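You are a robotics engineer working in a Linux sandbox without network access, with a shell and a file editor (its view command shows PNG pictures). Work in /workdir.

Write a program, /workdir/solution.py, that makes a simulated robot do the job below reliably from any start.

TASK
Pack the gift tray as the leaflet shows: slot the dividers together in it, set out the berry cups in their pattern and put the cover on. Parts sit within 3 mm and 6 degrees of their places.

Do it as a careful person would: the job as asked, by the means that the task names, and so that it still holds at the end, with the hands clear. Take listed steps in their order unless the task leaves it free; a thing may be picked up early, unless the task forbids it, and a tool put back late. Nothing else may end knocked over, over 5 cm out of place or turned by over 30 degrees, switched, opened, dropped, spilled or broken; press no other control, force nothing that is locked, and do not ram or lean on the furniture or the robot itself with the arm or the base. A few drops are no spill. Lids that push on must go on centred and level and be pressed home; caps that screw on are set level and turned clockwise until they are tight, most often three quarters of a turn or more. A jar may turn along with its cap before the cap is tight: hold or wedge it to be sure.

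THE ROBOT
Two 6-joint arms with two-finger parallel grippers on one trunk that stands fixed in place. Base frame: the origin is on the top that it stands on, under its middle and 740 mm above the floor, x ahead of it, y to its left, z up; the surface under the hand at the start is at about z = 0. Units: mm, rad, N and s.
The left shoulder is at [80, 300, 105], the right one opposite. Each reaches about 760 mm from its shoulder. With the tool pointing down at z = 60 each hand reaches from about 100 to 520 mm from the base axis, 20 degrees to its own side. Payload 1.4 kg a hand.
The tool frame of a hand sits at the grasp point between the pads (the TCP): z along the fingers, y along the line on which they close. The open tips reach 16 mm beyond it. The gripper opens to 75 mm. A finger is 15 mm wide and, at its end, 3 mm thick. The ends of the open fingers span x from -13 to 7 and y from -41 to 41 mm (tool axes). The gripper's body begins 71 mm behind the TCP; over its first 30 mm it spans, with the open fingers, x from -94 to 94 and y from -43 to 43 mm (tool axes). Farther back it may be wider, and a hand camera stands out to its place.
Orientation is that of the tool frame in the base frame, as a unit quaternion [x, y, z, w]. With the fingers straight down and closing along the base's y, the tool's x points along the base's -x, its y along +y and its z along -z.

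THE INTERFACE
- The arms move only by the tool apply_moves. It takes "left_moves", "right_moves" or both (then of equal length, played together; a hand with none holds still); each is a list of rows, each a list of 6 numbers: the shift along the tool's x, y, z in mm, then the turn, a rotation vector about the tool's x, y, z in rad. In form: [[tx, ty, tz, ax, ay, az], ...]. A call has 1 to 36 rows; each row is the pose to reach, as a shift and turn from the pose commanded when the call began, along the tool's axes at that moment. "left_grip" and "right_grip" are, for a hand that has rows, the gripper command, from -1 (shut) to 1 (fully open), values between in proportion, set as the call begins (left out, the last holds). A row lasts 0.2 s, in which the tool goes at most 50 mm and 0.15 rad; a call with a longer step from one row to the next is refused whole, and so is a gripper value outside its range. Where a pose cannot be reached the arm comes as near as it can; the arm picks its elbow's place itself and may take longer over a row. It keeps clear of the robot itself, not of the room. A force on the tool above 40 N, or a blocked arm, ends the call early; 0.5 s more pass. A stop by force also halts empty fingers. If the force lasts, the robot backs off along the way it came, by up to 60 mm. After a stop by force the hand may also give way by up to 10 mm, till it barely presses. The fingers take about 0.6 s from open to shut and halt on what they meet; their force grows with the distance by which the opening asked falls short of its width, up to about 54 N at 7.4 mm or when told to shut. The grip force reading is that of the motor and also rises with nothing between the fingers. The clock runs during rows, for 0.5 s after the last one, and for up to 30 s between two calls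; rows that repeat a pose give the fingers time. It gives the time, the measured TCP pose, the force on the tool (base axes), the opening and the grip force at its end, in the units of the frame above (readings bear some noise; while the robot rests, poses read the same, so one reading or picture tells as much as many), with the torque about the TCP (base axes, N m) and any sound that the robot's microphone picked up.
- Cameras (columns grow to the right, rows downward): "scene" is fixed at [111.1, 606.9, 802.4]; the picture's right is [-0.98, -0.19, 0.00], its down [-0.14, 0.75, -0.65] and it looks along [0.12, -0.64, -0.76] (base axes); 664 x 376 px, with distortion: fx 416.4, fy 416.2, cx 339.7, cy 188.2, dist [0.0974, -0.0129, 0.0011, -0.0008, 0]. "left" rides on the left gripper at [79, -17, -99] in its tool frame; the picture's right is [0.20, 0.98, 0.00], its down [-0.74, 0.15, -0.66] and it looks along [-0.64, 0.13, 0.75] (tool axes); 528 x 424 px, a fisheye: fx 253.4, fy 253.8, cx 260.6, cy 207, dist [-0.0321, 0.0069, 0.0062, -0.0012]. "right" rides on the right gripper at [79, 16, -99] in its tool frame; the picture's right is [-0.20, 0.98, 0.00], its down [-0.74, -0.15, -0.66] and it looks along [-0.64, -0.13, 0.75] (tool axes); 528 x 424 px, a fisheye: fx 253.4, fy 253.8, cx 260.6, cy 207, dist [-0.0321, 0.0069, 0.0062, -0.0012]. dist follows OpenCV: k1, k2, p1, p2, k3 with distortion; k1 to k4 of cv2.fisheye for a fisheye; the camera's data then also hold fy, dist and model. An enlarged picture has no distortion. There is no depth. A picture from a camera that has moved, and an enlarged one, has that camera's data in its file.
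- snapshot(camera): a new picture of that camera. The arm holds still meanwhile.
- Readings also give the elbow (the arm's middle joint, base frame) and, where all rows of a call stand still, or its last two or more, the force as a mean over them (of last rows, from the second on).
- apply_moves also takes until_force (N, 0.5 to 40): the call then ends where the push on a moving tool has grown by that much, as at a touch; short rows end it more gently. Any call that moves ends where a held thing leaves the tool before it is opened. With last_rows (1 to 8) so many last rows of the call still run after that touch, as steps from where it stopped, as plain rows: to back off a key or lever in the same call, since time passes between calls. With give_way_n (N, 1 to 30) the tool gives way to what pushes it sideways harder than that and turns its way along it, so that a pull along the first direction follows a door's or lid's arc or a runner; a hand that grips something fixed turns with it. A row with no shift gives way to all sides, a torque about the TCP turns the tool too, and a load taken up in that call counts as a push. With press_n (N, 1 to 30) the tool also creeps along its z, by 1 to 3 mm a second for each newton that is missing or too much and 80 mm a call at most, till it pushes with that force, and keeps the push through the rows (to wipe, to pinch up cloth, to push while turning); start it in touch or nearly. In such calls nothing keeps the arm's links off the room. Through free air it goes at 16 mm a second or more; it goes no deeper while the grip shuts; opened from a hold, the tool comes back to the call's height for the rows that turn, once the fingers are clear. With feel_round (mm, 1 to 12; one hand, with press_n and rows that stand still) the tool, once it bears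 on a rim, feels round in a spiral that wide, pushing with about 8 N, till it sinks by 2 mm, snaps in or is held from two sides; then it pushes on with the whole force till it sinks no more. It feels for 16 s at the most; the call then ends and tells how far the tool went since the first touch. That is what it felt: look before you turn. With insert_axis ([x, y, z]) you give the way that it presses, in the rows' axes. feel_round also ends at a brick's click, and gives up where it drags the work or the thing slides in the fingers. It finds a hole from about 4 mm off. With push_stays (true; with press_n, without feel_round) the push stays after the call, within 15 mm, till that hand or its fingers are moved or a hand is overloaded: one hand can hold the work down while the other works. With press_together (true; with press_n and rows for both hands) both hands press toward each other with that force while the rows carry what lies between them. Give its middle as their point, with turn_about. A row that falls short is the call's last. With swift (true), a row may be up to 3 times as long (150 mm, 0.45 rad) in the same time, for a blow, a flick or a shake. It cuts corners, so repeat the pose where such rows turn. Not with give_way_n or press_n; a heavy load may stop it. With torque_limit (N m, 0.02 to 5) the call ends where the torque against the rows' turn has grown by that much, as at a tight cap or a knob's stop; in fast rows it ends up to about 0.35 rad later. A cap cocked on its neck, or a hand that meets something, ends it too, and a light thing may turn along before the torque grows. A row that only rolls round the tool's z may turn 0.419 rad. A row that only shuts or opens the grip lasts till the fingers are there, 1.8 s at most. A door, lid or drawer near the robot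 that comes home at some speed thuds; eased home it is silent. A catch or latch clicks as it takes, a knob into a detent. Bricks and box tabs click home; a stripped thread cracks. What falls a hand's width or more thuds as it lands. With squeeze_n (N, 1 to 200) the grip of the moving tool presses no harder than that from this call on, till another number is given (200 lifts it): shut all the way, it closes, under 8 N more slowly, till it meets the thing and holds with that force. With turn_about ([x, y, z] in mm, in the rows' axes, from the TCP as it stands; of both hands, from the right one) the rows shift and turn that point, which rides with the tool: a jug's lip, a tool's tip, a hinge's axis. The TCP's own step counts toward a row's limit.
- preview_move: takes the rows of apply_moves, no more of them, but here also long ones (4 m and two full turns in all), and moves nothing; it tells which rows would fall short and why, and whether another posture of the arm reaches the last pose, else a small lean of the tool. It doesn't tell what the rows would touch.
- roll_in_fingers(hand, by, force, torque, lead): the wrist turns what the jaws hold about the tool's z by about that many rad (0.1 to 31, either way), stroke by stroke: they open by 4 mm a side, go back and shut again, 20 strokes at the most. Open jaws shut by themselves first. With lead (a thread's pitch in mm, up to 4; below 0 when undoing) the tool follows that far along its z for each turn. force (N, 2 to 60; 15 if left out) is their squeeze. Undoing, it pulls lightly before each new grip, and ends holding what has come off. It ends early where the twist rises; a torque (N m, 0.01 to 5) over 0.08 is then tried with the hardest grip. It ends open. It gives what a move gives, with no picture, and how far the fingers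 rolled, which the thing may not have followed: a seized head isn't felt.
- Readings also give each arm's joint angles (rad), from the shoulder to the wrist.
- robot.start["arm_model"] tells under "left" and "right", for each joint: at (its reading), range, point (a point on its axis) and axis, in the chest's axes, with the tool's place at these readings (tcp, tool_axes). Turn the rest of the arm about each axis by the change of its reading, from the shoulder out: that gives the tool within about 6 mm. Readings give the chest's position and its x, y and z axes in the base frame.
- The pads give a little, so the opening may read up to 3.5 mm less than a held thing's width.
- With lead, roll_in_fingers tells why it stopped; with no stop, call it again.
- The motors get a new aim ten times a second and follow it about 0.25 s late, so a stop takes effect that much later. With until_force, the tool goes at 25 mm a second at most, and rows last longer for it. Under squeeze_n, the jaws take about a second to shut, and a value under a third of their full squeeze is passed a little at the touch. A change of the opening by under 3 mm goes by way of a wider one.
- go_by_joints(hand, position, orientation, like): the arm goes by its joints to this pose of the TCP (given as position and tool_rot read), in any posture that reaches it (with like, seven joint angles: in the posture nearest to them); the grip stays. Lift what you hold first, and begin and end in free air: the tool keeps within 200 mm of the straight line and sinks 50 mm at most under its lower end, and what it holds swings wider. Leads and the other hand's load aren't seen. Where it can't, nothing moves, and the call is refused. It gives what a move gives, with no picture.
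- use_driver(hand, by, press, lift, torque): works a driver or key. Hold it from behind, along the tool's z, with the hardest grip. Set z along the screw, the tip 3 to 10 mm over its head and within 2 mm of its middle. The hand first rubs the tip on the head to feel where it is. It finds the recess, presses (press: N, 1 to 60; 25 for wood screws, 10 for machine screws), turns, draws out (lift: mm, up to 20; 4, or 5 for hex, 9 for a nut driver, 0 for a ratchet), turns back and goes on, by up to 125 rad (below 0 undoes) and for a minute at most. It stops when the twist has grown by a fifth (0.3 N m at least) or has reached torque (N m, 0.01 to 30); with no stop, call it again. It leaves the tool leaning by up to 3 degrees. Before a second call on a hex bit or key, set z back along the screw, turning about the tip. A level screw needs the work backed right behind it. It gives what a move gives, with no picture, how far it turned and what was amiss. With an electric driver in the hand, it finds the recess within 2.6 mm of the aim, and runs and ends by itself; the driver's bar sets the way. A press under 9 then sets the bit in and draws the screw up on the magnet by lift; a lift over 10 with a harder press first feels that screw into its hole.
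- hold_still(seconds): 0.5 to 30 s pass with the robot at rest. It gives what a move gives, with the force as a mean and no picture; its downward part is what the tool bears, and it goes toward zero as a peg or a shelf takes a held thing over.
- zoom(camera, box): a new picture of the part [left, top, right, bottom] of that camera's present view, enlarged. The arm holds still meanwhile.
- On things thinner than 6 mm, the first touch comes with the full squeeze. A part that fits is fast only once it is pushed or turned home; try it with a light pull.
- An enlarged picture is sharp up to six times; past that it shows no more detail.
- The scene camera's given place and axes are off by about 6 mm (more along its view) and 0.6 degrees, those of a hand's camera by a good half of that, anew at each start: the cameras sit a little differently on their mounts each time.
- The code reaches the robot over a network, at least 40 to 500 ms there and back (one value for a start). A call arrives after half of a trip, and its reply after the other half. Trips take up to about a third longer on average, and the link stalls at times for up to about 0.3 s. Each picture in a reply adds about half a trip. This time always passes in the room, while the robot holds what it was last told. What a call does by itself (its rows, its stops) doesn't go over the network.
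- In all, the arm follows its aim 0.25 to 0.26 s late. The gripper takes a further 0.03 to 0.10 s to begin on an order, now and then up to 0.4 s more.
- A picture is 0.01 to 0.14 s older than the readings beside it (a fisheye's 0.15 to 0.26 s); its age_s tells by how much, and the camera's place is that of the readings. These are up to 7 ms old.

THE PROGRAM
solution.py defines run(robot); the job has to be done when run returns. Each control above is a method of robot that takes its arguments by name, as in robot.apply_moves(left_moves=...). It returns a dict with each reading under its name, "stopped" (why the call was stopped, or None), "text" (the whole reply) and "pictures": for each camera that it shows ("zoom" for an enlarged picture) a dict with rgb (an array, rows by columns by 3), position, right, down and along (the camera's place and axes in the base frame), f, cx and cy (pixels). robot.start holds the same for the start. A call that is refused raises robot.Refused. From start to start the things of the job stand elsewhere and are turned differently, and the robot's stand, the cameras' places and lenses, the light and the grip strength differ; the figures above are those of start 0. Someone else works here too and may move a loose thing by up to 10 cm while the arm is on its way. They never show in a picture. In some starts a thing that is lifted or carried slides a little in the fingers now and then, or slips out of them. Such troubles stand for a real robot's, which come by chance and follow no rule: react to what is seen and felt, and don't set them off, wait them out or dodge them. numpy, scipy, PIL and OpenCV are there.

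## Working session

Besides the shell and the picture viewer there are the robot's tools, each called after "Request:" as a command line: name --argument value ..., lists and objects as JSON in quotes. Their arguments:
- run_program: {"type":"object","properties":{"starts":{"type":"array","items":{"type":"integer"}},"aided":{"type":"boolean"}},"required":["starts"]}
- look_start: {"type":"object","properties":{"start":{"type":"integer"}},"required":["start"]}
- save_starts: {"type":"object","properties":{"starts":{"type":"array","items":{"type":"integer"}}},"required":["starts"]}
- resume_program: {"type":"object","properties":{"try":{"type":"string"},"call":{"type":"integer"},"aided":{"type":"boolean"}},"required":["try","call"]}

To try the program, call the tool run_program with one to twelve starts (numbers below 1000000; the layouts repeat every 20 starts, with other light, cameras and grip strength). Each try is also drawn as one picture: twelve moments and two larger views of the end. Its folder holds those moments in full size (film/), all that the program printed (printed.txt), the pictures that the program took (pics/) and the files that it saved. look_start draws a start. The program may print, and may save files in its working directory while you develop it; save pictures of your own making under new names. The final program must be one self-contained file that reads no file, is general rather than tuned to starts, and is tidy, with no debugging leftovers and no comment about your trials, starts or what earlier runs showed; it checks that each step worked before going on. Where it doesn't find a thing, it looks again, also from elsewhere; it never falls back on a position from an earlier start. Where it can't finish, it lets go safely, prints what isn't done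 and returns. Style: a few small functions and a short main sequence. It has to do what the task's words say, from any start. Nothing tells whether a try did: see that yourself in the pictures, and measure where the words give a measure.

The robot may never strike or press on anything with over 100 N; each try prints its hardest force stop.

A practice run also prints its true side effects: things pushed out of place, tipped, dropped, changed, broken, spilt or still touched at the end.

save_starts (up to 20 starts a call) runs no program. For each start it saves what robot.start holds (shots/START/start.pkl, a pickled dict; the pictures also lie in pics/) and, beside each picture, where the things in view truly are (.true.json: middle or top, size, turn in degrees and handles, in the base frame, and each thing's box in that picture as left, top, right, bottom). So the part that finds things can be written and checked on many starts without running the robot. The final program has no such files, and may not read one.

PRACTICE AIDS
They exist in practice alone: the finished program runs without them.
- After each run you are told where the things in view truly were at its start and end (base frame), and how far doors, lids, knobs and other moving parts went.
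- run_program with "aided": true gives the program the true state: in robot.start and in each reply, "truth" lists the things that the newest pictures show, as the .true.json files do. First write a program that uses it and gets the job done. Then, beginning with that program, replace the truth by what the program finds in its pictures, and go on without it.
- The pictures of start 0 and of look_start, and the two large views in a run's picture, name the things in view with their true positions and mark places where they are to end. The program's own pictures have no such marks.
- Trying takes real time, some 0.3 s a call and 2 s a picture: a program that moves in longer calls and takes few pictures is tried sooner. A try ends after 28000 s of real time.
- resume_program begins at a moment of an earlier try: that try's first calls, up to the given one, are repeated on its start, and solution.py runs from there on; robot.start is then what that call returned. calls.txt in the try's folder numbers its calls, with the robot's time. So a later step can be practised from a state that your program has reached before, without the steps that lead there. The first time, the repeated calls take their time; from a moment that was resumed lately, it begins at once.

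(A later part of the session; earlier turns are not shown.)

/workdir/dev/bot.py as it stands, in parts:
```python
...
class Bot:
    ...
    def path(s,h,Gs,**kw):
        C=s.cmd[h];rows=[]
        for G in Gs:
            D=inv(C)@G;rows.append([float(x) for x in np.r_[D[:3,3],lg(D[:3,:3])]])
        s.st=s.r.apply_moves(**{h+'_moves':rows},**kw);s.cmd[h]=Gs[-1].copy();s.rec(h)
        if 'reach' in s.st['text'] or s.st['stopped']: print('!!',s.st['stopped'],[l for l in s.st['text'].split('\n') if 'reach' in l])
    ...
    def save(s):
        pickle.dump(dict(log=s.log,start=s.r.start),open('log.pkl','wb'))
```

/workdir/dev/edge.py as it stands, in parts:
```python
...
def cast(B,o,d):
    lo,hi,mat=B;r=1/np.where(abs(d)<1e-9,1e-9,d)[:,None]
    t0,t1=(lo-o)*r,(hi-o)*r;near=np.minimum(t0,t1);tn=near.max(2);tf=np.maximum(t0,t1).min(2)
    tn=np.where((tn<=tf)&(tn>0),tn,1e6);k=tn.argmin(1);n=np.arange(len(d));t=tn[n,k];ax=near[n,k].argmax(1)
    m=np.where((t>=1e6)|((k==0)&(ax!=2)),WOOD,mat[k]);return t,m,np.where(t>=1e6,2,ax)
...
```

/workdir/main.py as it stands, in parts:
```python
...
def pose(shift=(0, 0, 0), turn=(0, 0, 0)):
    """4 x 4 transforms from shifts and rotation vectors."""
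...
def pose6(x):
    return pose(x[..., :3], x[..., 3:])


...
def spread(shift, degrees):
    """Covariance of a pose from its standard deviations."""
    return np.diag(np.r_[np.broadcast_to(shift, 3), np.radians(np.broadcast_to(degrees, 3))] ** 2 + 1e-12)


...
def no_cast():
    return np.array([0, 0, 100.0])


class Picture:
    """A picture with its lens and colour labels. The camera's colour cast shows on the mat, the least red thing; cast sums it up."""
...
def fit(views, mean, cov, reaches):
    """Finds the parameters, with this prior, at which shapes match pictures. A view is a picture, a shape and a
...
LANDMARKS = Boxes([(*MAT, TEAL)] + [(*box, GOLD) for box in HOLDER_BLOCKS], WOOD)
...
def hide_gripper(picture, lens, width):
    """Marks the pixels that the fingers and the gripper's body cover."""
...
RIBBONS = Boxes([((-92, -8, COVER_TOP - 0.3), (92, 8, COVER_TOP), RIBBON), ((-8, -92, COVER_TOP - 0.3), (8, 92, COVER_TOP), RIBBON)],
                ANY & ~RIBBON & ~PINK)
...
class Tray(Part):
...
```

```bash
cd /workdir/dev; cat > t95.py <<'E'
# cover against tray in the last pictures of an unaided run
from view import *
import glob,json,os
for run,o in (('034_start105805',(290,130,0)),('034_start50200',(290,-20,0))):
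  fs=sorted(glob.glob(f'/workdir/runs/{run}/pics/*.png'),key=lambda f:int(os.path.basename(f).split('_')[0]))
  def load(f):
    d=json.load(open(f[:-3]+'json'));d['rgb']=cv2.imread(f)[...,::-1];return d
  side=fs[-1].split('_')[-1];cast=no_cast()
  for f in [f for f in fs if f.endswith(side)][:60:6]: Picture(load(f),cast)
  for f in fs[-3:]:
    d=load(f);p=Picture(d,cast.copy(),True);cam=pose(-np.array(o))@p.camera;hide_gripper(p,pose((79,-17,-99),Rotation.from_matrix(np.array([[.2,.98,0],[-.74,.15,-.66],[-.64,.13,.75]]).T).as_rotvec()),56)
    best=None
    for k in range(12):
      x0=np.r_[np.random.RandomState(k).normal(size=6)*(8,8,8,.04,.04,.04)*(k>0),np.zeros(12)]
      seen=lambda x:inv(cam@pose6(x[...,:6]))
      views=[(p,LANDMARKS,seen),(p,Tray().shapes[0],lambda x:seen(x)@pose6(x[...,6:12])),(p,RIBBONS,lambda x:seen(x)@pose6(x[...,6:12])@pose((0,0,17.6))@pose6(x[...,12:]))]
      x,_,sh=fit(views,x0,block_diag(spread(25,5),spread((1.5,1.5,.01),(.003,.003,.4)),spread((4,4,.1),(.1,.1,2))),(60,40,20,12,6,3,2))
      if best is None or sum(sh)>sum(best[1]): best=x,sh
    x,sh=best;print(run,os.path.basename(f),np.round(sh,2),'tray',x[6:8].round(1),'cover-tray',x[12:14].round(1),'camera',(cam@pose6(x[:6]))[:2,3].round())
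E
python t95.py
```

```text
034_start105805 469_left.png [0.72 0.46 0.83] tray [-0.3  0.2] cover-tray [ 0.1 -1.3] camera [-98. -15.]
034_start105805 471_left.png [0.72 0.65 0.59] tray [-0.8  0.1] cover-tray [ 0.6 -1.2] camera [12. -7.]
034_start105805 474_left.png [0.75 0.4  0.85] tray [-0.8  0.5] cover-tray [ 0.2 -0.2] camera [-74.  99.]
034_start50200 579_left.png [0.74 0.37 0.85] tray [-0.1  0.7] cover-tray [ 0.1 -0.6] camera [-94.  45.]
034_start50200 583_right.png [0.79 0.44 0.71] tray [-0.6 -0.2] cover-tray [ 1.5 -1.7] camera [ 52. -38.]
034_start50200 585_right.png [0.91 0.54 0.71] tray [-0.4  0.3] cover-tray [-0.  -1.2] camera [-66.  -1.]
```

```bash
cd /workdir; cmp solution.py runs/034_start50200/solution.py && echo same
```

```text
same
```

Request:
run_program --starts '[873652,984773,195894,206915,317036,428157,539278,640399,751408,862522,973645,184770]'

```text
start 873652: the program ran to its end; ended at 1036 s after 632 calls; force stops 0; side effects: none; picture: runs/035_start873652/film.png
truly, at the start (base frame, mm): divider strip middle [215.0, 335.0, 26.0], turned -90.0 degrees; divider strip middle [260.0, 335.0, 26.0], turned -90.0 degrees; divider strip middle [430.0, 80.0, 26.0], turned -90.0 degrees; divider strip middle [475.0, 80.0, 26.0], turned -90.0 degrees; berry cup middle [462.0, -253.0, 37.0], turned -111.0 degrees; berry cup middle [317.0, -336.0, 25.0], turned -51.0 degrees; berry cup middle [153.0, -250.0, 25.0], turned -29.0 degrees; berry cup middle [152.0, -141.0, 25.0], turned -43.0 degrees; berry cup middle [123.0, 225.0, 19.0], turned 86.0 degrees; berry cup middle [147.0, -64.0, 25.0], turned 119.0 degrees; berry cup middle [431.0, -108.0, 37.0], turned 68.0 degrees; berry cup middle [143.0, 76.0, 25.0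], turned 33.0 degrees; berry cup middle [442.0, -320.0, 25.0], turned -179.0 degrees; gift cover middle [400.0, 335.0, 56.0], turned -90.0 degrees; gift tray parts board middle [340.0, 80.0, 12.0], turned -90.0 degrees; gift tray middle [290.0, 80.0, 29.0], turned -90.0 degrees
truly, at the end (base frame, mm): divider strip middle [261.0, 81.0, 31.0], turned 90.0 degrees; divider strip middle [318.0, 80.0, 31.0], turned 89.0 degrees; divider strip middle [290.0, 109.0, 31.0], turned 0.0 degrees; divider strip middle [289.0, 52.0, 31.0], turned 0.0 degrees; berry cup middle [347.0, 138.0, 42.0], turned -66.0 degrees; berry cup middle [288.0, 24.0, 42.0], turned 173.0 degrees; berry cup middle [232.0, 24.0, 42.0], turned 119.0 degrees; berry cup middle [233.0, 81.0, 42.0], turned 107.0 degrees; berry cup middle [289.0, 80.0, 42.0], turned 49.0 degrees; berry cup middle [347.0, 81.0, 42.0], turned -120.0 degrees; berry cup middle [345.0, 22.0, 42.0], turned 83.0 degrees; berry cup middle [289.0, 135.0, 42.0], turned -163.0 degrees; berry cup middle [232.0, 137.0, 42.0], turned -120.0 degrees; gift cover middle [290.0, 80.0, 61.0], turned 180.0 degrees; truffle middle [200.0, 783.0, 8.0], turned 36.0 degrees; truffle middle [300.0, 788.0, 8.0], turned 126.0 degrees

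start 984773: the program ran to its end; ended at 781 s after 454 calls; force stops 0; side effects: none; picture: runs/035_start984773/film.png
truly, at the start (base frame, mm): divider strip middle [215.0, 335.0, 26.0], turned -90.0 degrees; divider strip middle [260.0, 335.0, 26.0], turned -90.0 degrees; divider strip middle [430.0, 80.0, 26.0], turned -90.0 degrees; divider strip middle [475.0, 80.0, 26.0], turned -90.0 degrees; berry cup middle [119.0, -77.0, 19.0], turned 54.0 degrees; berry cup middle [445.0, -315.0, 25.0], turned -101.0 degrees; berry cup middle [148.0, 14.0, 25.0], turned 99.0 degrees; berry cup middle [297.0, -158.0, 37.0], turned 146.0 degrees; berry cup middle [150.0, 169.0, 25.0], turned -37.0 degrees; berry cup middle [443.0, -250.0, 37.0], turned -11.0 degrees; berry cup middle [287.0, -246.0, 37.0], turned -52.0 degrees; berry cup middle [410.0, -58.0, 37.0], turned 158.0 degrees; berry cup middle [471.0, -122.0, 37.0], turned 166.0 degrees; gift cover middle [396.0, 290.0, 56.0], turned 89.0 degrees; gift tray parts board middle [340.0, 80.0, 12.0], turned -90.0 degrees; gift tray middle [290.0, 80.0, 29.0], turned -90.0 degrees
truly, at the end (base frame, mm): divider strip middle [262.0, 81.0, 31.0], turned 90.0 degrees; divider strip middle [319.0, 81.0, 31.0], turned 90.0 degrees; divider strip middle [291.0, 109.0, 31.0], turned 0.0 degrees; divider strip middle [291.0, 52.0, 31.0], turned -180.0 degrees; berry cup middle [234.0, 24.0, 42.0], turned -10.0 degrees; berry cup middle [291.0, 24.0, 42.0], turned -56.0 degrees; berry cup middle [347.0, 138.0, 42.0], turned -35.0 degrees; berry cup middle [347.0, 81.0, 42.0], turned 161.0 degrees; berry cup middle [290.0, 80.0, 42.0], turned -67.0 degrees; berry cup middle [234.0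, 81.0, 42.0], turned -11.0 degrees; berry cup middle [234.0, 136.0, 42.0], turned -22.0 degrees; berry cup middle [290.0, 136.0, 42.0], turned 156.0 degrees; berry cup middle [347.0, 23.0, 42.0], turned -164.0 degrees; gift cover middle [291.0, 80.0, 61.0], turned 0.0 degrees; truffle middle [200.0, 783.0, 8.0], turned 36.0 degrees; truffle middle [300.0, 788.0, 8.0], turned 126.0 degrees

start 195894: the program ran to its end; ended at 1042 s after 639 calls; force stops 0; side effects: none; picture: runs/035_start195894/film.png
truly, at the start (base frame, mm): divider strip middle [215.0, 435.0, 26.0], turned -90.0 degrees; divider strip middle [260.0, 435.0, 26.0], turned -90.0 degrees; divider strip middle [430.0, 180.0, 26.0], turned -90.0 degrees; divider strip middle [475.0, 180.0, 26.0], turned -90.0 degrees; berry cup middle [307.0, -96.0, 37.0], turned 28.0 degrees; berry cup middle [123.0, 56.0, 25.0], turned -174.0 degrees; berry cup middle [307.0, 32.0, 37.0], turned -59.0 degrees; berry cup middle [127.0, -137.0, 25.0], turned 2.0 degrees; berry cup middle [323.0, 326.0, 37.0], turned -137.0 degrees; berry cup middle [361.0, -212.0, 25.0], turned 135.0 degrees; berry cup middle [455.0, -57.0, 37.0], turned 42.0 degrees; berry cup middle [150.0, -26.0, 25.0], turned -51.0 degrees; berry cup middle [431.0, -220.0, 21.0], turned 11.0 degrees; gift cover middle [435.0, 533.0, 54.0], turned 162.0 degrees; gift tray parts board middle [340.0, 180.0, 12.0], turned -90.0 degrees; gift tray middle [290.0, 180.0, 29.0], turned -90.0 degrees
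truly, at the end (base frame, mm): divider strip middle [262.0, 180.0, 31.0], turned 90.0 degrees; divider strip middle [319.0, 180.0, 31.0], turned 90.0 degrees; divider strip middle [291.0, 209.0, 31.0], turned 180.0 degrees; divider strip middle [290.0, 152.0, 31.0], turned 180.0 degrees; berry cup middle [233.0, 237.0, 42.0], turned -167.0 degrees; berry cup middle [290.0, 237.0, 42.0], turned -162.0 degrees; berry cup middle [346.0, 238.0, 42.0], turned 31.0 degrees; berry cup middle [234.0, 181.0, 42.0], turned -111.0 degrees; berry cup middle [290.0, 181.0, 42.0], turned 179.0 degrees; berry cup middle [290.0, 123.0, 42.0], turned 105.0 degrees; berry cup middle [346.0, 125.0, 42.0], turned 113.0 degrees; berry cup middle [347.0, 180.0, 42.0], turned -112.0 degrees; berry cup middle [233.0, 124.0, 42.0], turned 136.0 degrees; gift cover middle [291.0, 180.0, 61.0], turned 180.0 degrees; gift tray middle [290.0, 180.0, 29.0], turned -90.0 degrees; gift tray parts board middle [340.0, 180.0, 12.0], turned -90.0 degrees

start 206915: the program ran to its end; ended at 772 s after 454 calls; force stops 0; side effects: none; picture: runs/035_start206915/film.png
truly, at the start (base frame, mm): divider strip middle [215.0, 435.0, 26.0], turned -90.0 degrees; divider strip middle [260.0, 435.0, 26.0], turned -90.0 degrees; divider strip middle [430.0, 180.0, 26.0], turned -90.0 degrees; divider strip middle [475.0, 180.0, 26.0], turned -90.0 degrees; berry cup middle [240.0, -107.0, 37.0], turned -153.0 degrees; berry cup middle [152.0, 10.0, 25.0], turned -131.0 degrees; berry cup middle [116.0, -64.0, 19.0], turned -76.0 degrees; berry cup middle [143.0, 142.0, 25.0], turned 26.0 degrees; berry cup middle [455.0, -84.0, 37.0], turned 86.0 degrees; berry cup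 middle [307.0, -110.0, 37.0], turned 165.0 degrees; berry cup middle [311.0, 33.0, 37.0], turned -37.0 degrees; berry cup middle [475.0, 50.0, 37.0], turned -55.0 degrees; berry cup middle [417.0, -15.0, 37.0], turned 94.0 degrees; gift cover middle [397.0, 534.0, 56.0], turned -105.0 degrees; gift tray parts board middle [340.0, 180.0, 12.0], turned -90.0 degrees; gift tray middle [290.0, 180.0, 29.0], turned -90.0 degrees
truly, at the end (base frame, mm): divider strip middle [318.0, 180.0, 31.0], turned 90.0 degrees; divider strip middle [261.0, 180.0, 31.0], turned 90.0 degrees; divider strip middle [290.0, 208.0, 31.0], turned 0.0 degrees; divider strip middle [290.0, 151.0, 31.0], turned 180.0 degrees; berry cup middle [233.0, 237.0, 42.0], turned 118.0 degrees; berry cup middle [289.0, 237.0, 42.0], turned -86.0 degrees; berry cup middle [232.0, 124.0, 42.0], turned 162.0 degrees; berry cup middle [346.0, 180.0, 42.0], turned 86.0 degrees; berry cup middle [290.0, 180.0, 42.0], turned 131.0 degrees; berry cup middle [290.0, 122.0, 42.0], turned 164.0 degrees; berry cup middle [347.0, 237.0, 42.0], turned -36.0 degrees; berry cup middle [232.0, 180.0, 42.0], turned 141.0 degrees; berry cup middle [347.0, 122.0, 42.0], turned 94.0 degrees; gift cover middle [291.0, 179.0, 61.0], turned 180.0 degrees; gift tray middle [290.0, 180.0, 29.0], turned -90.0 degrees; gift tray parts board middle [340.0, 180.0, 12.0], turned -90.0 degrees

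start 317036: the program ran to its end; ended at 819 s after 416 calls; force stops 0; side effects: none; picture: runs/035_start317036/film.png
truly, at the start (base frame, mm): divider strip middle [215.0, 335.0, 26.0], turned -90.0 degrees; divider strip middle [260.0, 335.0, 26.0], turned -90.0 degrees; divider strip middle [430.0, 80.0, 26.0], turned -90.0 degrees; divider strip middle [475.0, 80.0, 26.0], turned -90.0 degrees; berry cup middle [133.0, -22.0, 25.0], turned -29.0 degrees; berry cup middle [448.0, -120.0, 37.0], turned -147.0 degrees; berry cup middle [278.0, -61.0, 37.0], turned 82.0 degrees; berry cup middle [397.0, -198.0, 37.0], turned -80.0 degrees; berry cup middle [155.0, -148.0, 25.0], turned -14.0 degrees; berry cup middle [345.0, -115.0, 37.0], turned -169.0 degrees; berry cup middle [434.0, -348.0, 19.0], turned -177.0 degrees; berry cup middle [151.0, 169.0, 25.0], turned -78.0 degrees; berry cup middle [499.0, -213.0, 37.0], turned -32.0 degrees; gift cover middle [388.0, 386.0, 56.0], turned 178.0 degrees; gift tray parts board middle [340.0, 80.0, 12.0], turned -90.0 degrees; gift tray middle [290.0, 80.0, 29.0], turned -90.0 degrees
truly, at the end (base frame, mm): divider strip middle [261.0, 80.0, 31.0], turned 90.0 degrees; divider strip middle [318.0, 80.0, 31.0], turned 90.0 degrees; divider strip middle [290.0, 109.0, 31.0], turned 0.0 degrees; divider strip middle [290.0, 51.0, 31.0], turned 0.0 degrees; berry cup middle [347.0, 138.0, 42.0], turned 1.0 degrees; berry cup middle [289.0, 22.0, 42.0], turned -132.0 degrees; berry cup middle [233.0, 137.0, 42.0], turned -68.0 degrees; berry cup middle [233.0, 81.0, 42.0], turned -51.0 degrees; berry cup middle [289.0, 80.0, 42.0], turned 1.0 degrees; berry cup middle [348.0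, 80.0, 42.0], turned -153.0 degrees; berry cup middle [233.0, 23.0, 42.0], turned -132.0 degrees; berry cup middle [290.0, 138.0, 42.0], turned 148.0 degrees; berry cup middle [346.0, 25.0, 42.0], turned 176.0 degrees; gift cover middle [290.0, 80.0, 61.0], turned 90.0 degrees; truffle middle [200.0, 783.0, 8.0], turned 36.0 degrees; gift tray middle [290.0, 80.0, 29.0], turned -90.0 degrees

start 428157: the program ran to its end; ended at 810 s after 454 calls; force stops 0; side effects: none; picture: runs/035_start428157/film.png
truly, at the start (base frame, mm): divider strip middle [215.0, 435.0, 26.0], turned -90.0 degrees; divider strip middle [260.0, 435.0, 26.0], turned -90.0 degrees; divider strip middle [430.0, 180.0, 26.0], turned -90.0 degrees; divider strip middle [475.0, 180.0, 26.0], turned -90.0 degrees; berry cup middle [149.0, 120.0, 25.0], turned 166.0 degrees; berry cup middle [404.0, -48.0, 37.0], turned 66.0 degrees; berry cup middle [157.0, -174.0, 25.0], turned 102.0 degrees; berry cup middle [310.0, -237.0, 19.0], turned 172.0 degrees; berry cup middle [472.0, -119.0, 37.0], turned 144.0 degrees; berry cup middle [317.0, -83.0, 37.0], turned -147.0 degrees; berry cup middle [469.0, -6.0, 37.0], turned -81.0 degrees; berry cup middle [157.0, -36.0, 25.0], turned -121.0 degrees; berry cup middle [263.0, 4.0, 37.0], turned -98.0 degrees; gift cover middle [392.0, 505.0, 56.0], turned -165.0 degrees; gift tray parts board middle [340.0, 180.0, 12.0], turned -90.0 degrees; gift tray middle [290.0, 180.0, 29.0], turned -90.0 degrees
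truly, at the end (base frame, mm): divider strip middle [262.0, 180.0, 31.0], turned 90.0 degrees; divider strip middle [318.0, 180.0, 31.0], turned 90.0 degrees; divider strip middle [290.0, 209.0, 31.0], turned -180.0 degrees; divider strip middle [290.0, 152.0, 31.0], turned 180.0 degrees; berry cup middle [233.0, 238.0, 42.0], turned 121.0 degrees; berry cup middle [235.0, 179.0, 42.0], turned 66.0 degrees; berry cup middle [233.0, 123.0, 42.0], turned 147.0 degrees; berry cup middle [291.0, 123.0, 42.0], turned -42.0 degrees; berry cup middle [291.0, 181.0, 42.0], turned -171.0 degrees; berry cup middle [347.0, 180.0, 42.0], turned -131.0 degrees; berry cup middle [348.0, 124.0, 42.0], turned -95.0 degrees; berry cup middle [290.0, 237.0, 42.0], turned -166.0 degrees; berry cup middle [348.0, 236.0, 42.0], turned -83.0 degrees; gift cover middle [291.0, 180.0, 61.0], turned 180.0 degrees; gift tray middle [290.0, 180.0, 29.0], turned -90.0 degrees; gift tray parts board middle [340.0, 180.0, 12.0], turned -90.0 degrees

start 539278: the program ran to its end; ended at 895 s after 517 calls; force stops 0; side effects: none; picture: runs/035_start539278/film.png
truly, at the start (base frame, mm): divider strip middle [215.0, 435.0, 26.0], turned -90.0 degrees; divider strip middle [260.0, 435.0, 26.0], turned -90.0 degrees; divider strip middle [430.0, 180.0, 26.0], turned -90.0 degrees; divider strip middle [475.0, 180.0, 26.0], turned -90.0 degrees; berry cup middle [247.0, -223.0, 25.0], turned -170.0 degrees; berry cup middle [153.0, -88.0, 25.0], turned -38.0 degrees; berry cup middle [115.0, -182.0, 19.0], turned 101.0 degrees; berry cup middle [451.0, -29.0, 37.0], turned 134.0 degrees; berry cup middle [411.0, -113.0, 37.0], turned 172.0 degrees; berry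 cup middle [420.0, 42.0, 37.0], turned 33.0 degrees; berry cup middle [375.0, -243.0, 19.0], turned 39.0 degrees; berry cup middle [478.0, -161.0, 37.0], turned 161.0 degrees; berry cup middle [324.0, 3.0, 37.0], turned 60.0 degrees; gift cover middle [379.0, 526.0, 56.0], turned 92.0 degrees; gift tray parts board middle [340.0, 180.0, 12.0], turned -90.0 degrees; gift tray middle [290.0, 180.0, 29.0], turned -90.0 degrees
truly, at the end (base frame, mm): divider strip middle [318.0, 180.0, 31.0], turned 90.0 degrees; divider strip middle [261.0, 180.0, 31.0], turned 90.0 degrees; divider strip middle [289.0, 208.0, 31.0], turned 180.0 degrees; divider strip middle [289.0, 151.0, 31.0], turned -180.0 degrees; berry cup middle [347.0, 124.0, 42.0], turned 74.0 degrees; berry cup middle [289.0, 237.0, 42.0], turned 174.0 degrees; berry cup middle [232.0, 236.0, 42.0], turned -117.0 degrees; berry cup middle [234.0, 180.0, 42.0], turned 134.0 degrees; berry cup middle [288.0, 179.0, 42.0], turned 146.0 degrees; berry cup middle [346.0, 180.0, 42.0], turned 19.0 degrees; berry cup middle [234.0, 122.0, 42.0], turned 132.0 degrees; berry cup middle [290.0, 123.0, 42.0], turned -170.0 degrees; berry cup middle [347.0, 236.0, 42.0], turned 60.0 degrees; gift cover middle [290.0, 180.0, 61.0], turned 0.0 degrees; gift tray middle [289.0, 180.0, 29.0], turned -90.0 degrees; gift tray parts board middle [340.0, 180.0, 12.0], turned -90.0 degrees

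start 640399: the program ran to its end; ended at 789 s after 436 calls; force stops 0; side effects: none; picture: runs/035_start640399/film.png
truly, at the start (base frame, mm): divider strip middle [215.0, 335.0, 26.0], turned -90.0 degrees; divider strip middle [260.0, 335.0, 26.0], turned -90.0 degrees; divider strip middle [430.0, 80.0, 26.0], turned -90.0 degrees; divider strip middle [475.0, 80.0, 26.0], turned -90.0 degrees; berry cup middle [138.0, -224.0, 25.0], turned -116.0 degrees; berry cup middle [465.0, -191.0, 37.0], turned -43.0 degrees; berry cup middle [147.0, 27.0, 25.0], turned -63.0 degrees; berry cup middle [350.0, -225.0, 37.0], turned -136.0 degrees; berry cup middle [228.0, -173.0, 37.0], turned -91.0 degrees; berry cup middle [288.0, -127.0, 37.0], turned -15.0 degrees; berry cup middle [463.0, -110.0, 37.0], turned 133.0 degrees; berry cup middle [143.0, 118.0, 25.0], turned 0.0 degrees; berry cup middle [276.0, -330.0, 25.0], turned -123.0 degrees; gift cover middle [400.0, 335.0, 56.0], turned -90.0 degrees; gift tray parts board middle [340.0, 80.0, 12.0], turned -90.0 degrees; gift tray middle [290.0, 80.0, 29.0], turned -90.0 degrees
truly, at the end (base frame, mm): divider strip middle [262.0, 80.0, 31.0], turned 90.0 degrees; divider strip middle [319.0, 80.0, 31.0], turned 90.0 degrees; divider strip middle [290.0, 109.0, 31.0], turned 0.0 degrees; divider strip middle [291.0, 51.0, 31.0], turned 0.0 degrees; berry cup middle [232.0, 23.0, 42.0], turned -160.0 degrees; berry cup middle [290.0, 23.0, 42.0], turned -13.0 degrees; berry cup middle [347.0, 138.0, 42.0], turned 147.0 degrees; berry cup middle [232.0, 81.0, 42.0], turned -30.0 degrees; berry cup middle [289.0, 79.0, 42.0], turned -76.0 degrees; berry cup middle [349.0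, 79.0, 42.0], turned 0.0 degrees; berry cup middle [347.0, 24.0, 42.0], turned 163.0 degrees; berry cup middle [291.0, 138.0, 42.0], turned -121.0 degrees; berry cup middle [233.0, 136.0, 42.0], turned 84.0 degrees; gift cover middle [292.0, 81.0, 61.0], turned -90.0 degrees; truffle middle [200.0, 783.0, 8.0], turned 36.0 degrees; truffle middle [300.0, 788.0, 8.0], turned 126.0 degrees

start 751408: the program ran to its end; ended at 1105 s after 586 calls; force stops 0; side effects: none; picture: runs/035_start751408/film.png
truly, at the start (base frame, mm): divider strip middle [165.0, 385.0, 26.0], turned -90.0 degrees; divider strip middle [210.0, 385.0, 26.0], turned -90.0 degrees; divider strip middle [380.0, 130.0, 26.0], turned -90.0 degrees; divider strip middle [425.0, 130.0, 26.0], turned -90.0 degrees; berry cup middle [344.0, -303.0, 19.0], turned -144.0 degrees; berry cup middle [74.0, -142.0, 25.0], turned -16.0 degrees; berry cup middle [513.0, -131.0, 19.0], turned -91.0 degrees; berry cup middle [347.0, -153.0, 37.0], turned 18.0 degrees; berry cup middle [88.0, 68.0, 25.0], turned 35.0 degrees; berry cup middle [136.0, -288.0, 19.0], turned 6.0 degrees; berry cup middle [210.0, -287.0, 25.0], turned -160.0 degrees; berry cup middle [369.0, -8.0, 37.0], turned 140.0 degrees; berry cup middle [419.0, -214.0, 37.0], turned 20.0 degrees; gift cover middle [327.0, 477.0, 56.0], turned -179.0 degrees; gift tray leaflet middle [573.0, 160.0, 133.0], turned -91.0 degrees; gift tray parts board middle [290.0, 130.0, 12.0], turned -90.0 degrees
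truly, at the end (base frame, mm): divider strip middle [268.0, 130.0, 31.0], turned 90.0 degrees; divider strip middle [211.0, 130.0, 31.0], turned -90.0 degrees; divider strip middle [240.0, 159.0, 31.0], turned 0.0 degrees; divider strip middle [240.0, 102.0, 31.0], turned -180.0 degrees; berry cup middle [182.0, 73.0, 42.0], turned -65.0 degrees; berry cup middle [240.0, 188.0, 42.0], turned 179.0 degrees; berry cup middle [298.0, 74.0, 42.0], turned -112.0 degrees; berry cup middle [182.0, 132.0, 42.0], turned 62.0 degrees; berry cup middle [241.0, 130.0, 42.0], turned 20.0 degrees; berry cup middle [240.0, 73.0, 42.0], turned 118.0 degrees; berry cup middle [182.0, 186.0, 42.0], turned 19.0 degrees; berry cup middle [297.0, 130.0, 42.0], turned 140.0 degrees; berry cup middle [297.0, 187.0, 42.0], turned 81.0 degrees; gift cover middle [240.0, 130.0, 61.0], turned 90.0 degrees; gift tray middle [240.0, 130.0, 29.0], turned -90.0 degrees; gift tray parts board middle [290.0, 130.0, 12.0], turned -90.0 degrees

start 862522: the program ran to its end; ended at 1030 s after 525 calls; force stops 0; side effects: none; picture: runs/035_start862522/film.png
truly, at the start (base frame, mm): divider strip middle [215.0, 335.0, 26.0], turned -90.0 degrees; divider strip middle [260.0, 335.0, 26.0], turned -90.0 degrees; divider strip middle [430.0, 80.0, 26.0], turned -90.0 degrees; divider strip middle [475.0, 80.0, 26.0], turned -90.0 degrees; berry cup middle [308.0, -169.0, 37.0], turned -108.0 degrees; berry cup middle [422.0, -228.0, 37.0], turned 22.0 degrees; berry cup middle [130.0, 9.0, 25.0], turned -17.0 degrees; berry cup middle [258.0, -249.0, 37.0], turned -17.0 degrees; berry cup middle [129.0, 220.0, 19.0], turned -97.0 degrees; berry cup middle [416.0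, -312.0, 25.0], turned 126.0 degrees; berry cup middle [134.0, -117.0, 25.0], turned -71.0 degrees; berry cup middle [460.0, -67.0, 37.0], turned -77.0 degrees; berry cup middle [215.0, -135.0, 37.0], turned -23.0 degrees; gift cover middle [400.0, 432.0, 56.0], turned 96.0 degrees; gift tray parts board middle [340.0, 80.0, 12.0], turned -90.0 degrees; gift tray middle [290.0, 80.0, 29.0], turned -90.0 degrees
truly, at the end (base frame, mm): divider strip middle [261.0, 79.0, 31.0], turned 90.0 degrees; divider strip middle [318.0, 80.0, 31.0], turned 90.0 degrees; divider strip middle [289.0, 108.0, 31.0], turned 0.0 degrees; divider strip middle [290.0, 51.0, 31.0], turned 0.0 degrees; berry cup middle [347.0, 23.0, 42.0], turned -86.0 degrees; berry cup middle [289.0, 136.0, 42.0], turned 53.0 degrees; berry cup middle [346.0, 136.0, 42.0], turned 73.0 degrees; berry cup middle [348.0, 81.0, 42.0], turned 41.0 degrees; berry cup middle [289.0, 78.0, 42.0], turned 28.0 degrees; berry cup middle [232.0, 80.0, 42.0], turned 171.0 degrees; berry cup middle [232.0, 137.0, 42.0], turned -146.0 degrees; berry cup middle [289.0, 22.0, 42.0], turned -137.0 degrees; berry cup middle [232.0, 23.0, 42.0], turned 113.0 degrees; gift cover middle [291.0, 79.0, 61.0], turned 0.0 degrees; truffle middle [200.0, 783.0, 8.0], turned 36.0 degrees; truffle middle [300.0, 788.0, 8.0], turned 126.0 degrees

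start 973645: the program ran to its end; ended at 859 s after 419 calls; force stops 0; side effects: none; picture: runs/035_start973645/film.png
truly, at the start (base frame, mm): divider strip middle [215.0, 385.0, 26.0], turned -90.0 degrees; divider strip middle [260.0, 385.0, 26.0], turned -90.0 degrees; divider strip middle [430.0, 130.0, 26.0], turned -90.0 degrees; divider strip middle [475.0, 130.0, 26.0], turned -90.0 degrees; berry cup middle [448.0, -57.0, 37.0], turned -66.0 degrees; berry cup middle [322.0, -106.0, 37.0], turned 54.0 degrees; berry cup middle [240.0, -43.0, 37.0], turned 108.0 degrees; berry cup middle [407.0, -128.0, 37.0], turned -14.0 degrees; berry cup middle [137.0, 166.0, 25.0], turned -26.0 degrees; berry cup middle [255.0, -274.0, 25.0], turned -48.0 degrees; berry cup middle [174.0, -258.0, 25.0], turned -136.0 degrees; berry cup middle [468.0, -207.0, 37.0], turned 27.0 degrees; berry cup middle [136.0, -183.0, 25.0], turned -43.0 degrees; gift cover middle [373.0, 397.0, 56.0], turned -90.0 degrees; gift tray parts board middle [340.0, 130.0, 12.0], turned -90.0 degrees; gift tray middle [290.0, 130.0, 29.0], turned -90.0 degrees
truly, at the end (base frame, mm): divider strip middle [318.0, 130.0, 31.0], turned 90.0 degrees; divider strip middle [261.0, 130.0, 31.0], turned 90.0 degrees; divider strip middle [289.0, 159.0, 31.0], turned -180.0 degrees; divider strip middle [290.0, 101.0, 31.0], turned -180.0 degrees; berry cup middle [347.0, 74.0, 42.0], turned -51.0 degrees; berry cup middle [289.0, 187.0, 42.0], turned 69.0 degrees; berry cup middle [346.0, 187.0, 42.0], turned 123.0 degrees; berry cup middle [346.0, 129.0, 42.0], turned 0.0 degrees; berry cup middle [291.0, 131.0, 42.0], turned -57.0 degrees; berry cup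 middle [232.0, 131.0, 42.0], turned 148.0 degrees; berry cup middle [232.0, 74.0, 42.0], turned -151.0 degrees; berry cup middle [290.0, 74.0, 42.0], turned 148.0 degrees; berry cup middle [231.0, 186.0, 42.0], turned -14.0 degrees; gift cover middle [290.0, 131.0, 61.0], turned -89.0 degrees; gift tray middle [289.0, 130.0, 29.0], turned -90.0 degrees; gift tray parts board middle [340.0, 130.0, 12.0], turned -90.0 degrees

start 184770: the program ran to its end; ended at 875 s after 473 calls; force stops 0; side effects: none; picture: runs/035_start184770/film.png
truly, at the start (base frame, mm): divider strip middle [215.0, 235.0, 26.0], turned -90.0 degrees; divider strip middle [260.0, 235.0, 26.0], turned -90.0 degrees; divider strip middle [430.0, -20.0, 26.0], turned -90.0 degrees; divider strip middle [475.0, -20.0, 26.0], turned -90.0 degrees; berry cup middle [156.0, -385.0, 25.0], turned 121.0 degrees; berry cup middle [445.0, -225.0, 37.0], turned 153.0 degrees; berry cup middle [147.0, -162.0, 25.0], turned -79.0 degrees; berry cup middle [349.0, -332.0, 37.0], turned -26.0 degrees; berry cup middle [181.0, -268.0, 37.0], turned 98.0 degrees; berry cup middle [348.0, -209.0, 37.0], turned -99.0 degrees; berry cup middle [457.0, -371.0, 37.0], turned 18.0 degrees; berry cup middle [137.0, 34.0, 25.0], turned 127.0 degrees; berry cup middle [316.0, -451.0, 19.0], turned -40.0 degrees; gift cover middle [432.0, 302.0, 54.0], turned -91.0 degrees; gift tray parts board middle [340.0, -20.0, 12.0], turned -90.0 degrees; gift tray middle [290.0, -20.0, 29.0], turned -90.0 degrees
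truly, at the end (base frame, mm): divider strip middle [265.0, -23.0, 31.0], turned -89.0 degrees; divider strip middle [322.0, -22.0, 31.0], turned -89.0 degrees; divider strip middle [293.0, 6.0, 31.0], turned -180.0 degrees; berry cup middle [351.0, -79.0, 42.0], turned -118.0 degrees; berry cup middle [293.0, -80.0, 42.0], turned 169.0 degrees; berry cup middle [350.0, 36.0, 42.0], turned -49.0 degrees; berry cup middle [349.0, -22.0, 42.0], turned 33.0 degrees; berry cup middle [293.0, -22.0, 42.0], turned -96.0 degrees; berry cup middle [238.0, -22.0, 42.0], turned 28.0 degrees; berry cup middle [236.0, 32.0, 42.0], turned 83.0 degrees; berry cup middle [293.0, 35.0, 42.0], turned 143.0 degrees; berry cup middle [237.0, -79.0, 42.0], turned 79.0 degrees; gift cover middle [293.0, -23.0, 61.0], turned -179.0 degrees; gift tray middle [293.0, -23.0, 29.0], turned -89.0 degrees
```

```bash
cd /workdir; cat runs/03[45]_*/printed.txt | wc -c; python - <<'E'
import glob,cv2,numpy as np,os,json
for r in sorted(glob.glob('runs/03[45]_*')):
    C=[l.split() for l in open(r+'/calls.txt') if l[0].isdigit()]
    print(r[5:],[int(c[0]) for c in C if c[3]=='go_by_joints'][2:],end='; ')
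print()
ims=[]
for r in sorted(glob.glob('runs/03[45]_*')):
    f=sorted(glob.glob(r+'/pics/*.png'),key=lambda f:int(os.path.basename(f).split('_')[0]))
    def purple(p):
        im=cv2.imread(p).astype(float)[:300,114:414]+4;return ((np.log(im[...,0]/im[...,1])>0.25)&(np.log(im[...,2]/im[...,1])<0.4)).sum()
    cands=f[-14:-7];sc=[purple(p) for p in cands];k=max(i for i,s in enumerate(sc) if s>0.6*max(sc))
    im=cv2.resize(cv2.imread(cands[k])[0:300,114:414],(200,200),interpolation=cv2.INTER_AREA);cv2.putText(im,r.split('start')[1],(4,194),0,.5,(0,255,255),1);ims.append(im)
cv2.imwrite('m.png',np.vstack([np.hstack(ims[k:k+6]) for k in range(0,24,6)]))
E
```

```text
0
034_start105805 [220, 223]; 034_start216926 []; 034_start328047 []; 034_start439168 [532, 535, 580, 641]; 034_start50200 []; 034_start540289 []; 034_start61321 []; 034_start651410 []; 034_start72442 []; 034_start762531 []; 034_start83563 []; 034_start94684 []; 035_start184770 []; 035_start195894 [161, 262, 291]; 035_start206915 []; 035_start317036 []; 035_start428157 []; 035_start539278 [166, 170]; 035_start640399 []; 035_start751408 []; 035_start862522 []; 035_start873652 [489, 518]; 035_start973645 []; 035_start984773 []; 
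```

View /workdir/m.png

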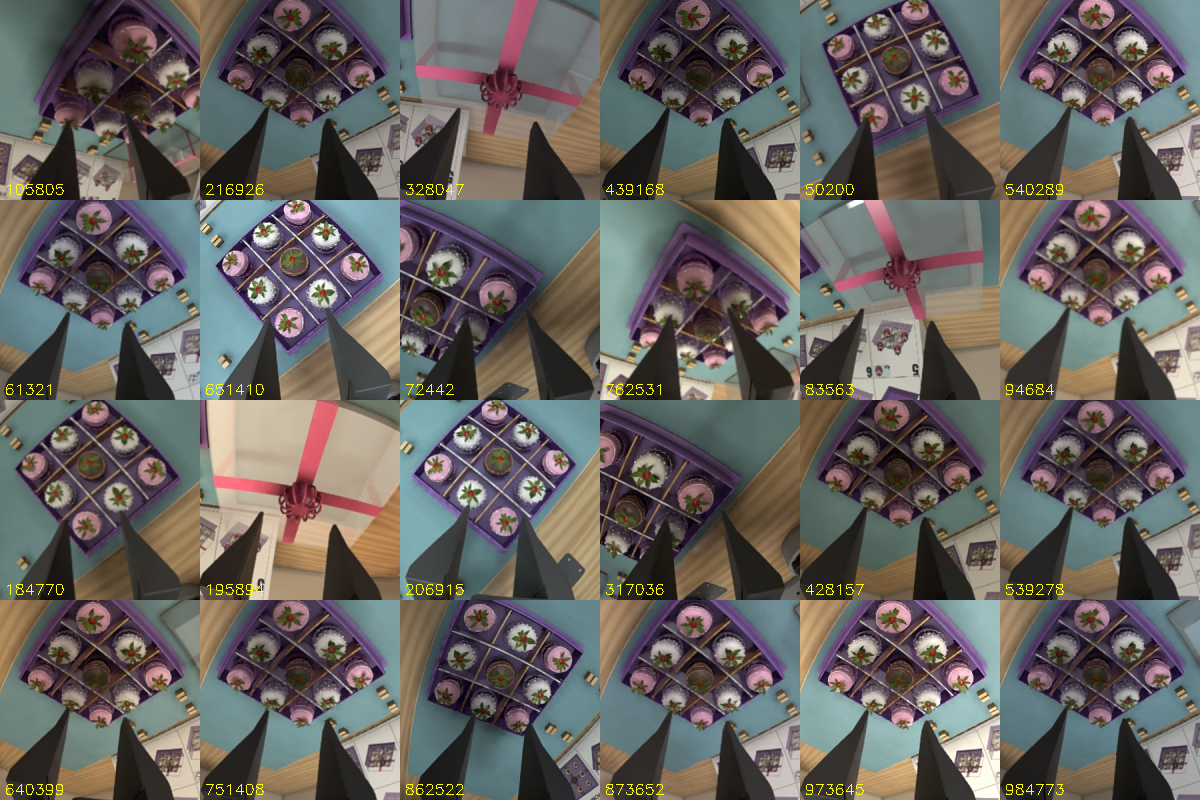

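```bash
cd /workdir && wc -l solution.py && python3 -c "import ast;ast.parse(open('solution.py').read());print('ok')" && ls runs | tail -30 && for s in 328047 83563 195894; do d=$(ls -d runs/*$s* | tail -1); echo $d; ls $d/pics | grep png | tail -22 | tr '\n' ' '; echo; done
```

```text
1672 solution.py
ok
032_start3006
032_start3007
033_start3000
033_start3003
033_start3007
033_start3011
034_start105805
034_start216926
034_start328047
034_start439168
034_start50200
034_start540289
034_start61321
034_start651410
034_start72442
034_start762531
034_start83563
034_start94684
035_start184770
035_start195894
035_start206915
035_start317036
035_start428157
035_start539278
035_start640399
035_start751408
035_start862522
035_start873652
035_start973645
035_start984773
runs/034_start328047
471_left.png 474_left.png 478_left.png 482_left.png 484_left.png 486_left.png 489_left.png 491_left.png 496_left.png 503_left.png 505_left.png 507_left.png 511_left.png 514_left.png 516_left.png 521_left.png 525_left.png 528_left.png 530_left.png 535_left.png 537_left.png 539_left.png 
runs/034_start83563
445_right.png 449_right.png 451_right.png 453_right.png 458_left.png 460_left.png 465_left.png 469_left.png 473_left.png 479_left.png 481_left.png 486_left.png 490_right.png 492_right.png 500_right.png 504_right.png 507_right.png 510_right.png 512_right.png 517_right.png 519_right.png 521_right.png 
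runs/035_start195894
621_left.png 623_left.png 625_left.png 629_left.png 632_left.png 634_left.png 637_left.png 639_left.png 648_left.png 653_left.png 656_left.png 659_left.png 663_left.png 666_left.png 668_left.png 674_left.png 676_left.png 681_left.png 684_left.png 688_left.png 690_left.png 692_left.png 
```

```bash
cd /workdir && for s in 105805 439168 195894 539278 873652; do d=$(ls -d runs/*$s* | tail -1); echo "== $d"; ls $d; cat $d/printed.txt | head -20; grep -n "go_by_joints" $d/calls.txt | cut -c1-200; done
```

```text
== runs/034_start105805
calls.txt
film
film.png
pics
printed.txt
solution.py
1:1 1.4 s go_by_joints
3:3 5.0 s go_by_joints
220:220 478.7 s go_by_joints
223:223 486.4 s go_by_joints
== runs/034_start439168
calls.txt
film
film.png
pics
printed.txt
solution.py
1:1 1.2 s go_by_joints
3:3 4.3 s go_by_joints
532:532 958.6 s go_by_joints
535:535 967.1 s go_by_joints
580:580 1046.9 s go_by_joints
641:641 1140.8 s go_by_joints
== runs/035_start195894
calls.txt
film
film.png
pics
printed.txt
solution.py
1:1 1.1 s go_by_joints
3:3 4.0 s go_by_joints
161:161 292.8 s go_by_joints
262:262 451.3 s go_by_joints
291:291 496.4 s go_by_joints
== runs/035_start539278
calls.txt
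film
film.png
pics
printed.txt
solution.py
1:1 1.2 s go_by_joints
3:3 4.0 s go_by_joints
166:166 302.3 s go_by_joints
170:170 314.3 s go_by_joints
== runs/035_start873652
calls.txt
film
film.png
pics
printed.txt
solution.py
1:1 1.2 s go_by_joints
3:3 4.6 s go_by_joints
489:489 811.1 s go_by_joints
518:518 860.1 s go_by_joints
```

```bash
cd /workdir && grep -n "go_by_joints" solution.py; grep -n "stopped" solution.py; for s in 105805:220 439168:532 439168:580 439168:641 195894:161 195894:262 195894:291 539278:166 873652:489 873652:518; do st=${s%%:*}; c=${s##*:}; d=$(ls -d runs/*start$st | tail -1); echo "== $d $c"; sed -n "$((c-6)),$((c+7))p" $d/calls.txt | tr '\n' ';'; echo; done
```

```text
497:                self.robot.go_by_joints(hand=self.side, position=here[:3, 3].tolist(),
506:            if reply["stopped"] or "out of reach" in reply["text"]:
== runs/034_start105805 220
214 465.9 s apply_moves;215 467.7 s apply_moves;216 470.4 s apply_moves;217 473.0 s apply_moves;218 473.4 s snapshot;219 477.5 s apply_moves;220 478.7 s go_by_joints;221 480.2 s apply_moves;222 485.1 s apply_moves;223 486.4 s go_by_joints;224 494.3 s apply_moves;225 494.7 s snapshot;226 499.3 s apply_moves;227 499.8 s snapshot;
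== runs/034_start439168 532
526 948.9 s snapshot;527 950.4 s apply_moves;528 951.6 s apply_moves;529 953.0 s apply_moves;530 955.3 s apply_moves;531 957.8 s apply_moves;532 958.6 s go_by_joints;533 959.8 s apply_moves;534 966.3 s apply_moves;535 967.1 s go_by_joints;536 973.3 s apply_moves;537 973.4 s snapshot;538 975.5 s apply_moves;539 975.6 s snapshot;
== runs/034_start439168 580
574 1036.9 s apply_moves;575 1038.2 s apply_moves;576 1041.0 s apply_moves;577 1043.2 s apply_moves;578 1043.2 s snapshot;579 1046.2 s apply_moves;580 1046.9 s go_by_joints;581 1047.9 s apply_moves;582 1051.2 s apply_moves;583 1051.2 s snapshot;584 1053.5 s apply_moves;585 1053.6 s snapshot;586 1057.1 s apply_moves;587 1057.2 s snapshot;
== runs/034_start439168 641
635 1129.7 s snapshot;636 1131.4 s apply_moves;637 1132.3 s apply_moves;638 1134.5 s apply_moves;639 1134.5 s snapshot;640 1140.0 s apply_moves;641 1140.8 s go_by_joints;642 1148.2 s apply_moves;643 1148.2 s snapshot;644 1152.6 s apply_moves;645 1152.6 s snapshot;646 1154.3 s apply_moves;647 1156.0 s apply_moves;648 1156.0 s snapshot;
== runs/035_start195894 161
155 284.1 s apply_moves;156 284.2 s snapshot;157 285.7 s apply_moves;158 287.1 s apply_moves;159 289.5 s apply_moves;160 292.0 s apply_moves;161 292.8 s go_by_joints;162 294.0 s apply_moves;163 299.1 s apply_moves;164 299.2 s snapshot;165 303.6 s apply_moves;166 303.7 s snapshot;167 308.1 s apply_moves;168 308.2 s snapshot;
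== runs/035_start195894 262
256 443.0 s apply_moves;257 443.1 s snapshot;258 444.6 s apply_moves;259 446.0 s apply_moves;260 448.2 s apply_moves;261 450.5 s apply_moves;262 451.3 s go_by_joints;263 452.5 s apply_moves;264 454.6 s apply_moves;265 454.7 s snapshot;266 459.9 s apply_moves;267 460.0 s snapshot;268 464.4 s apply_moves;269 464.5 s snapshot;
== runs/035_start195894 291
285 487.3 s snapshot;286 488.8 s apply_moves;287 489.6 s apply_moves;288 491.8 s apply_moves;289 491.9 s snapshot;290 495.6 s apply_moves;291 496.4 s go_by_joints;292 497.4 s apply_moves;293 500.7 s apply_moves;294 500.8 s snapshot;295 503.1 s apply_moves;296 503.2 s snapshot;297 504.8 s apply_moves;298 506.2 s apply_moves;
== runs/035_start539278 166
160 293.4 s apply_moves;161 293.5 s snapshot;162 295.0 s apply_moves;163 296.4 s apply_moves;164 298.7 s apply_moves;165 301.5 s apply_moves;166 302.3 s go_by_joints;167 303.4 s apply_moves;168 311.4 s apply_moves;169 313.3 s apply_moves;170 314.3 s go_by_joints;171 320.4 s apply_moves;172 320.5 s snapshot;173 322.5 s apply_moves;
== runs/035_start873652 489
483 802.1 s apply_moves;484 802.1 s snapshot;485 803.6 s apply_moves;486 804.9 s apply_moves;487 807.3 s apply_moves;488 810.3 s apply_moves;489 811.1 s go_by_joints;490 812.4 s apply_moves;491 814.5 s apply_moves;492 814.5 s snapshot;493 816.0 s apply_moves;494 816.1 s snapshot;495 821.2 s apply_moves;496 821.2 s snapshot;
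== runs/035_start873652 518
512 847.9 s snapshot;513 849.6 s apply_moves;514 850.5 s apply_moves;515 852.7 s apply_moves;516 852.7 s snapshot;517 859.3 s apply_moves;518 860.1 s go_by_joints;519 867.3 s apply_moves;520 867.3 s snapshot;521 871.7 s apply_moves;522 871.7 s snapshot;523 875.0 s apply_moves;524 879.2 s apply_moves;525 879.2 s snapshot;
```

```bash
cd /workdir && python3 - <<'E'
import glob,os
from PIL import Image,ImageDraw
rows=[]
for s in (328047,83563,195894):
    d=sorted(glob.glob(f'runs/*start{s}'))[-1]
    ps=sorted(glob.glob(d+'/pics/*.png'),key=lambda p:int(os.path.basename(p).split('_')[0]))
    rows.append((s,ps[-18:-8]))
W,H=264,212
im=Image.new('RGB',(W*5,H*6))
dr=ImageDraw.Draw(im)
for r,(s,ps) in enumerate(rows):
    for i,p in enumerate(ps):
        x,y=(i%5)*W,(2*r+i//5)*H
        im.paste(Image.open(p).convert('RGB').resize((W,H)),(x,y))
        dr.text((x+3,y+3),f'{s} {os.path.basename(p)}',fill=(255,255,0))
im.save('/tmp/m3.png')
E
```

```text
(no output)
```

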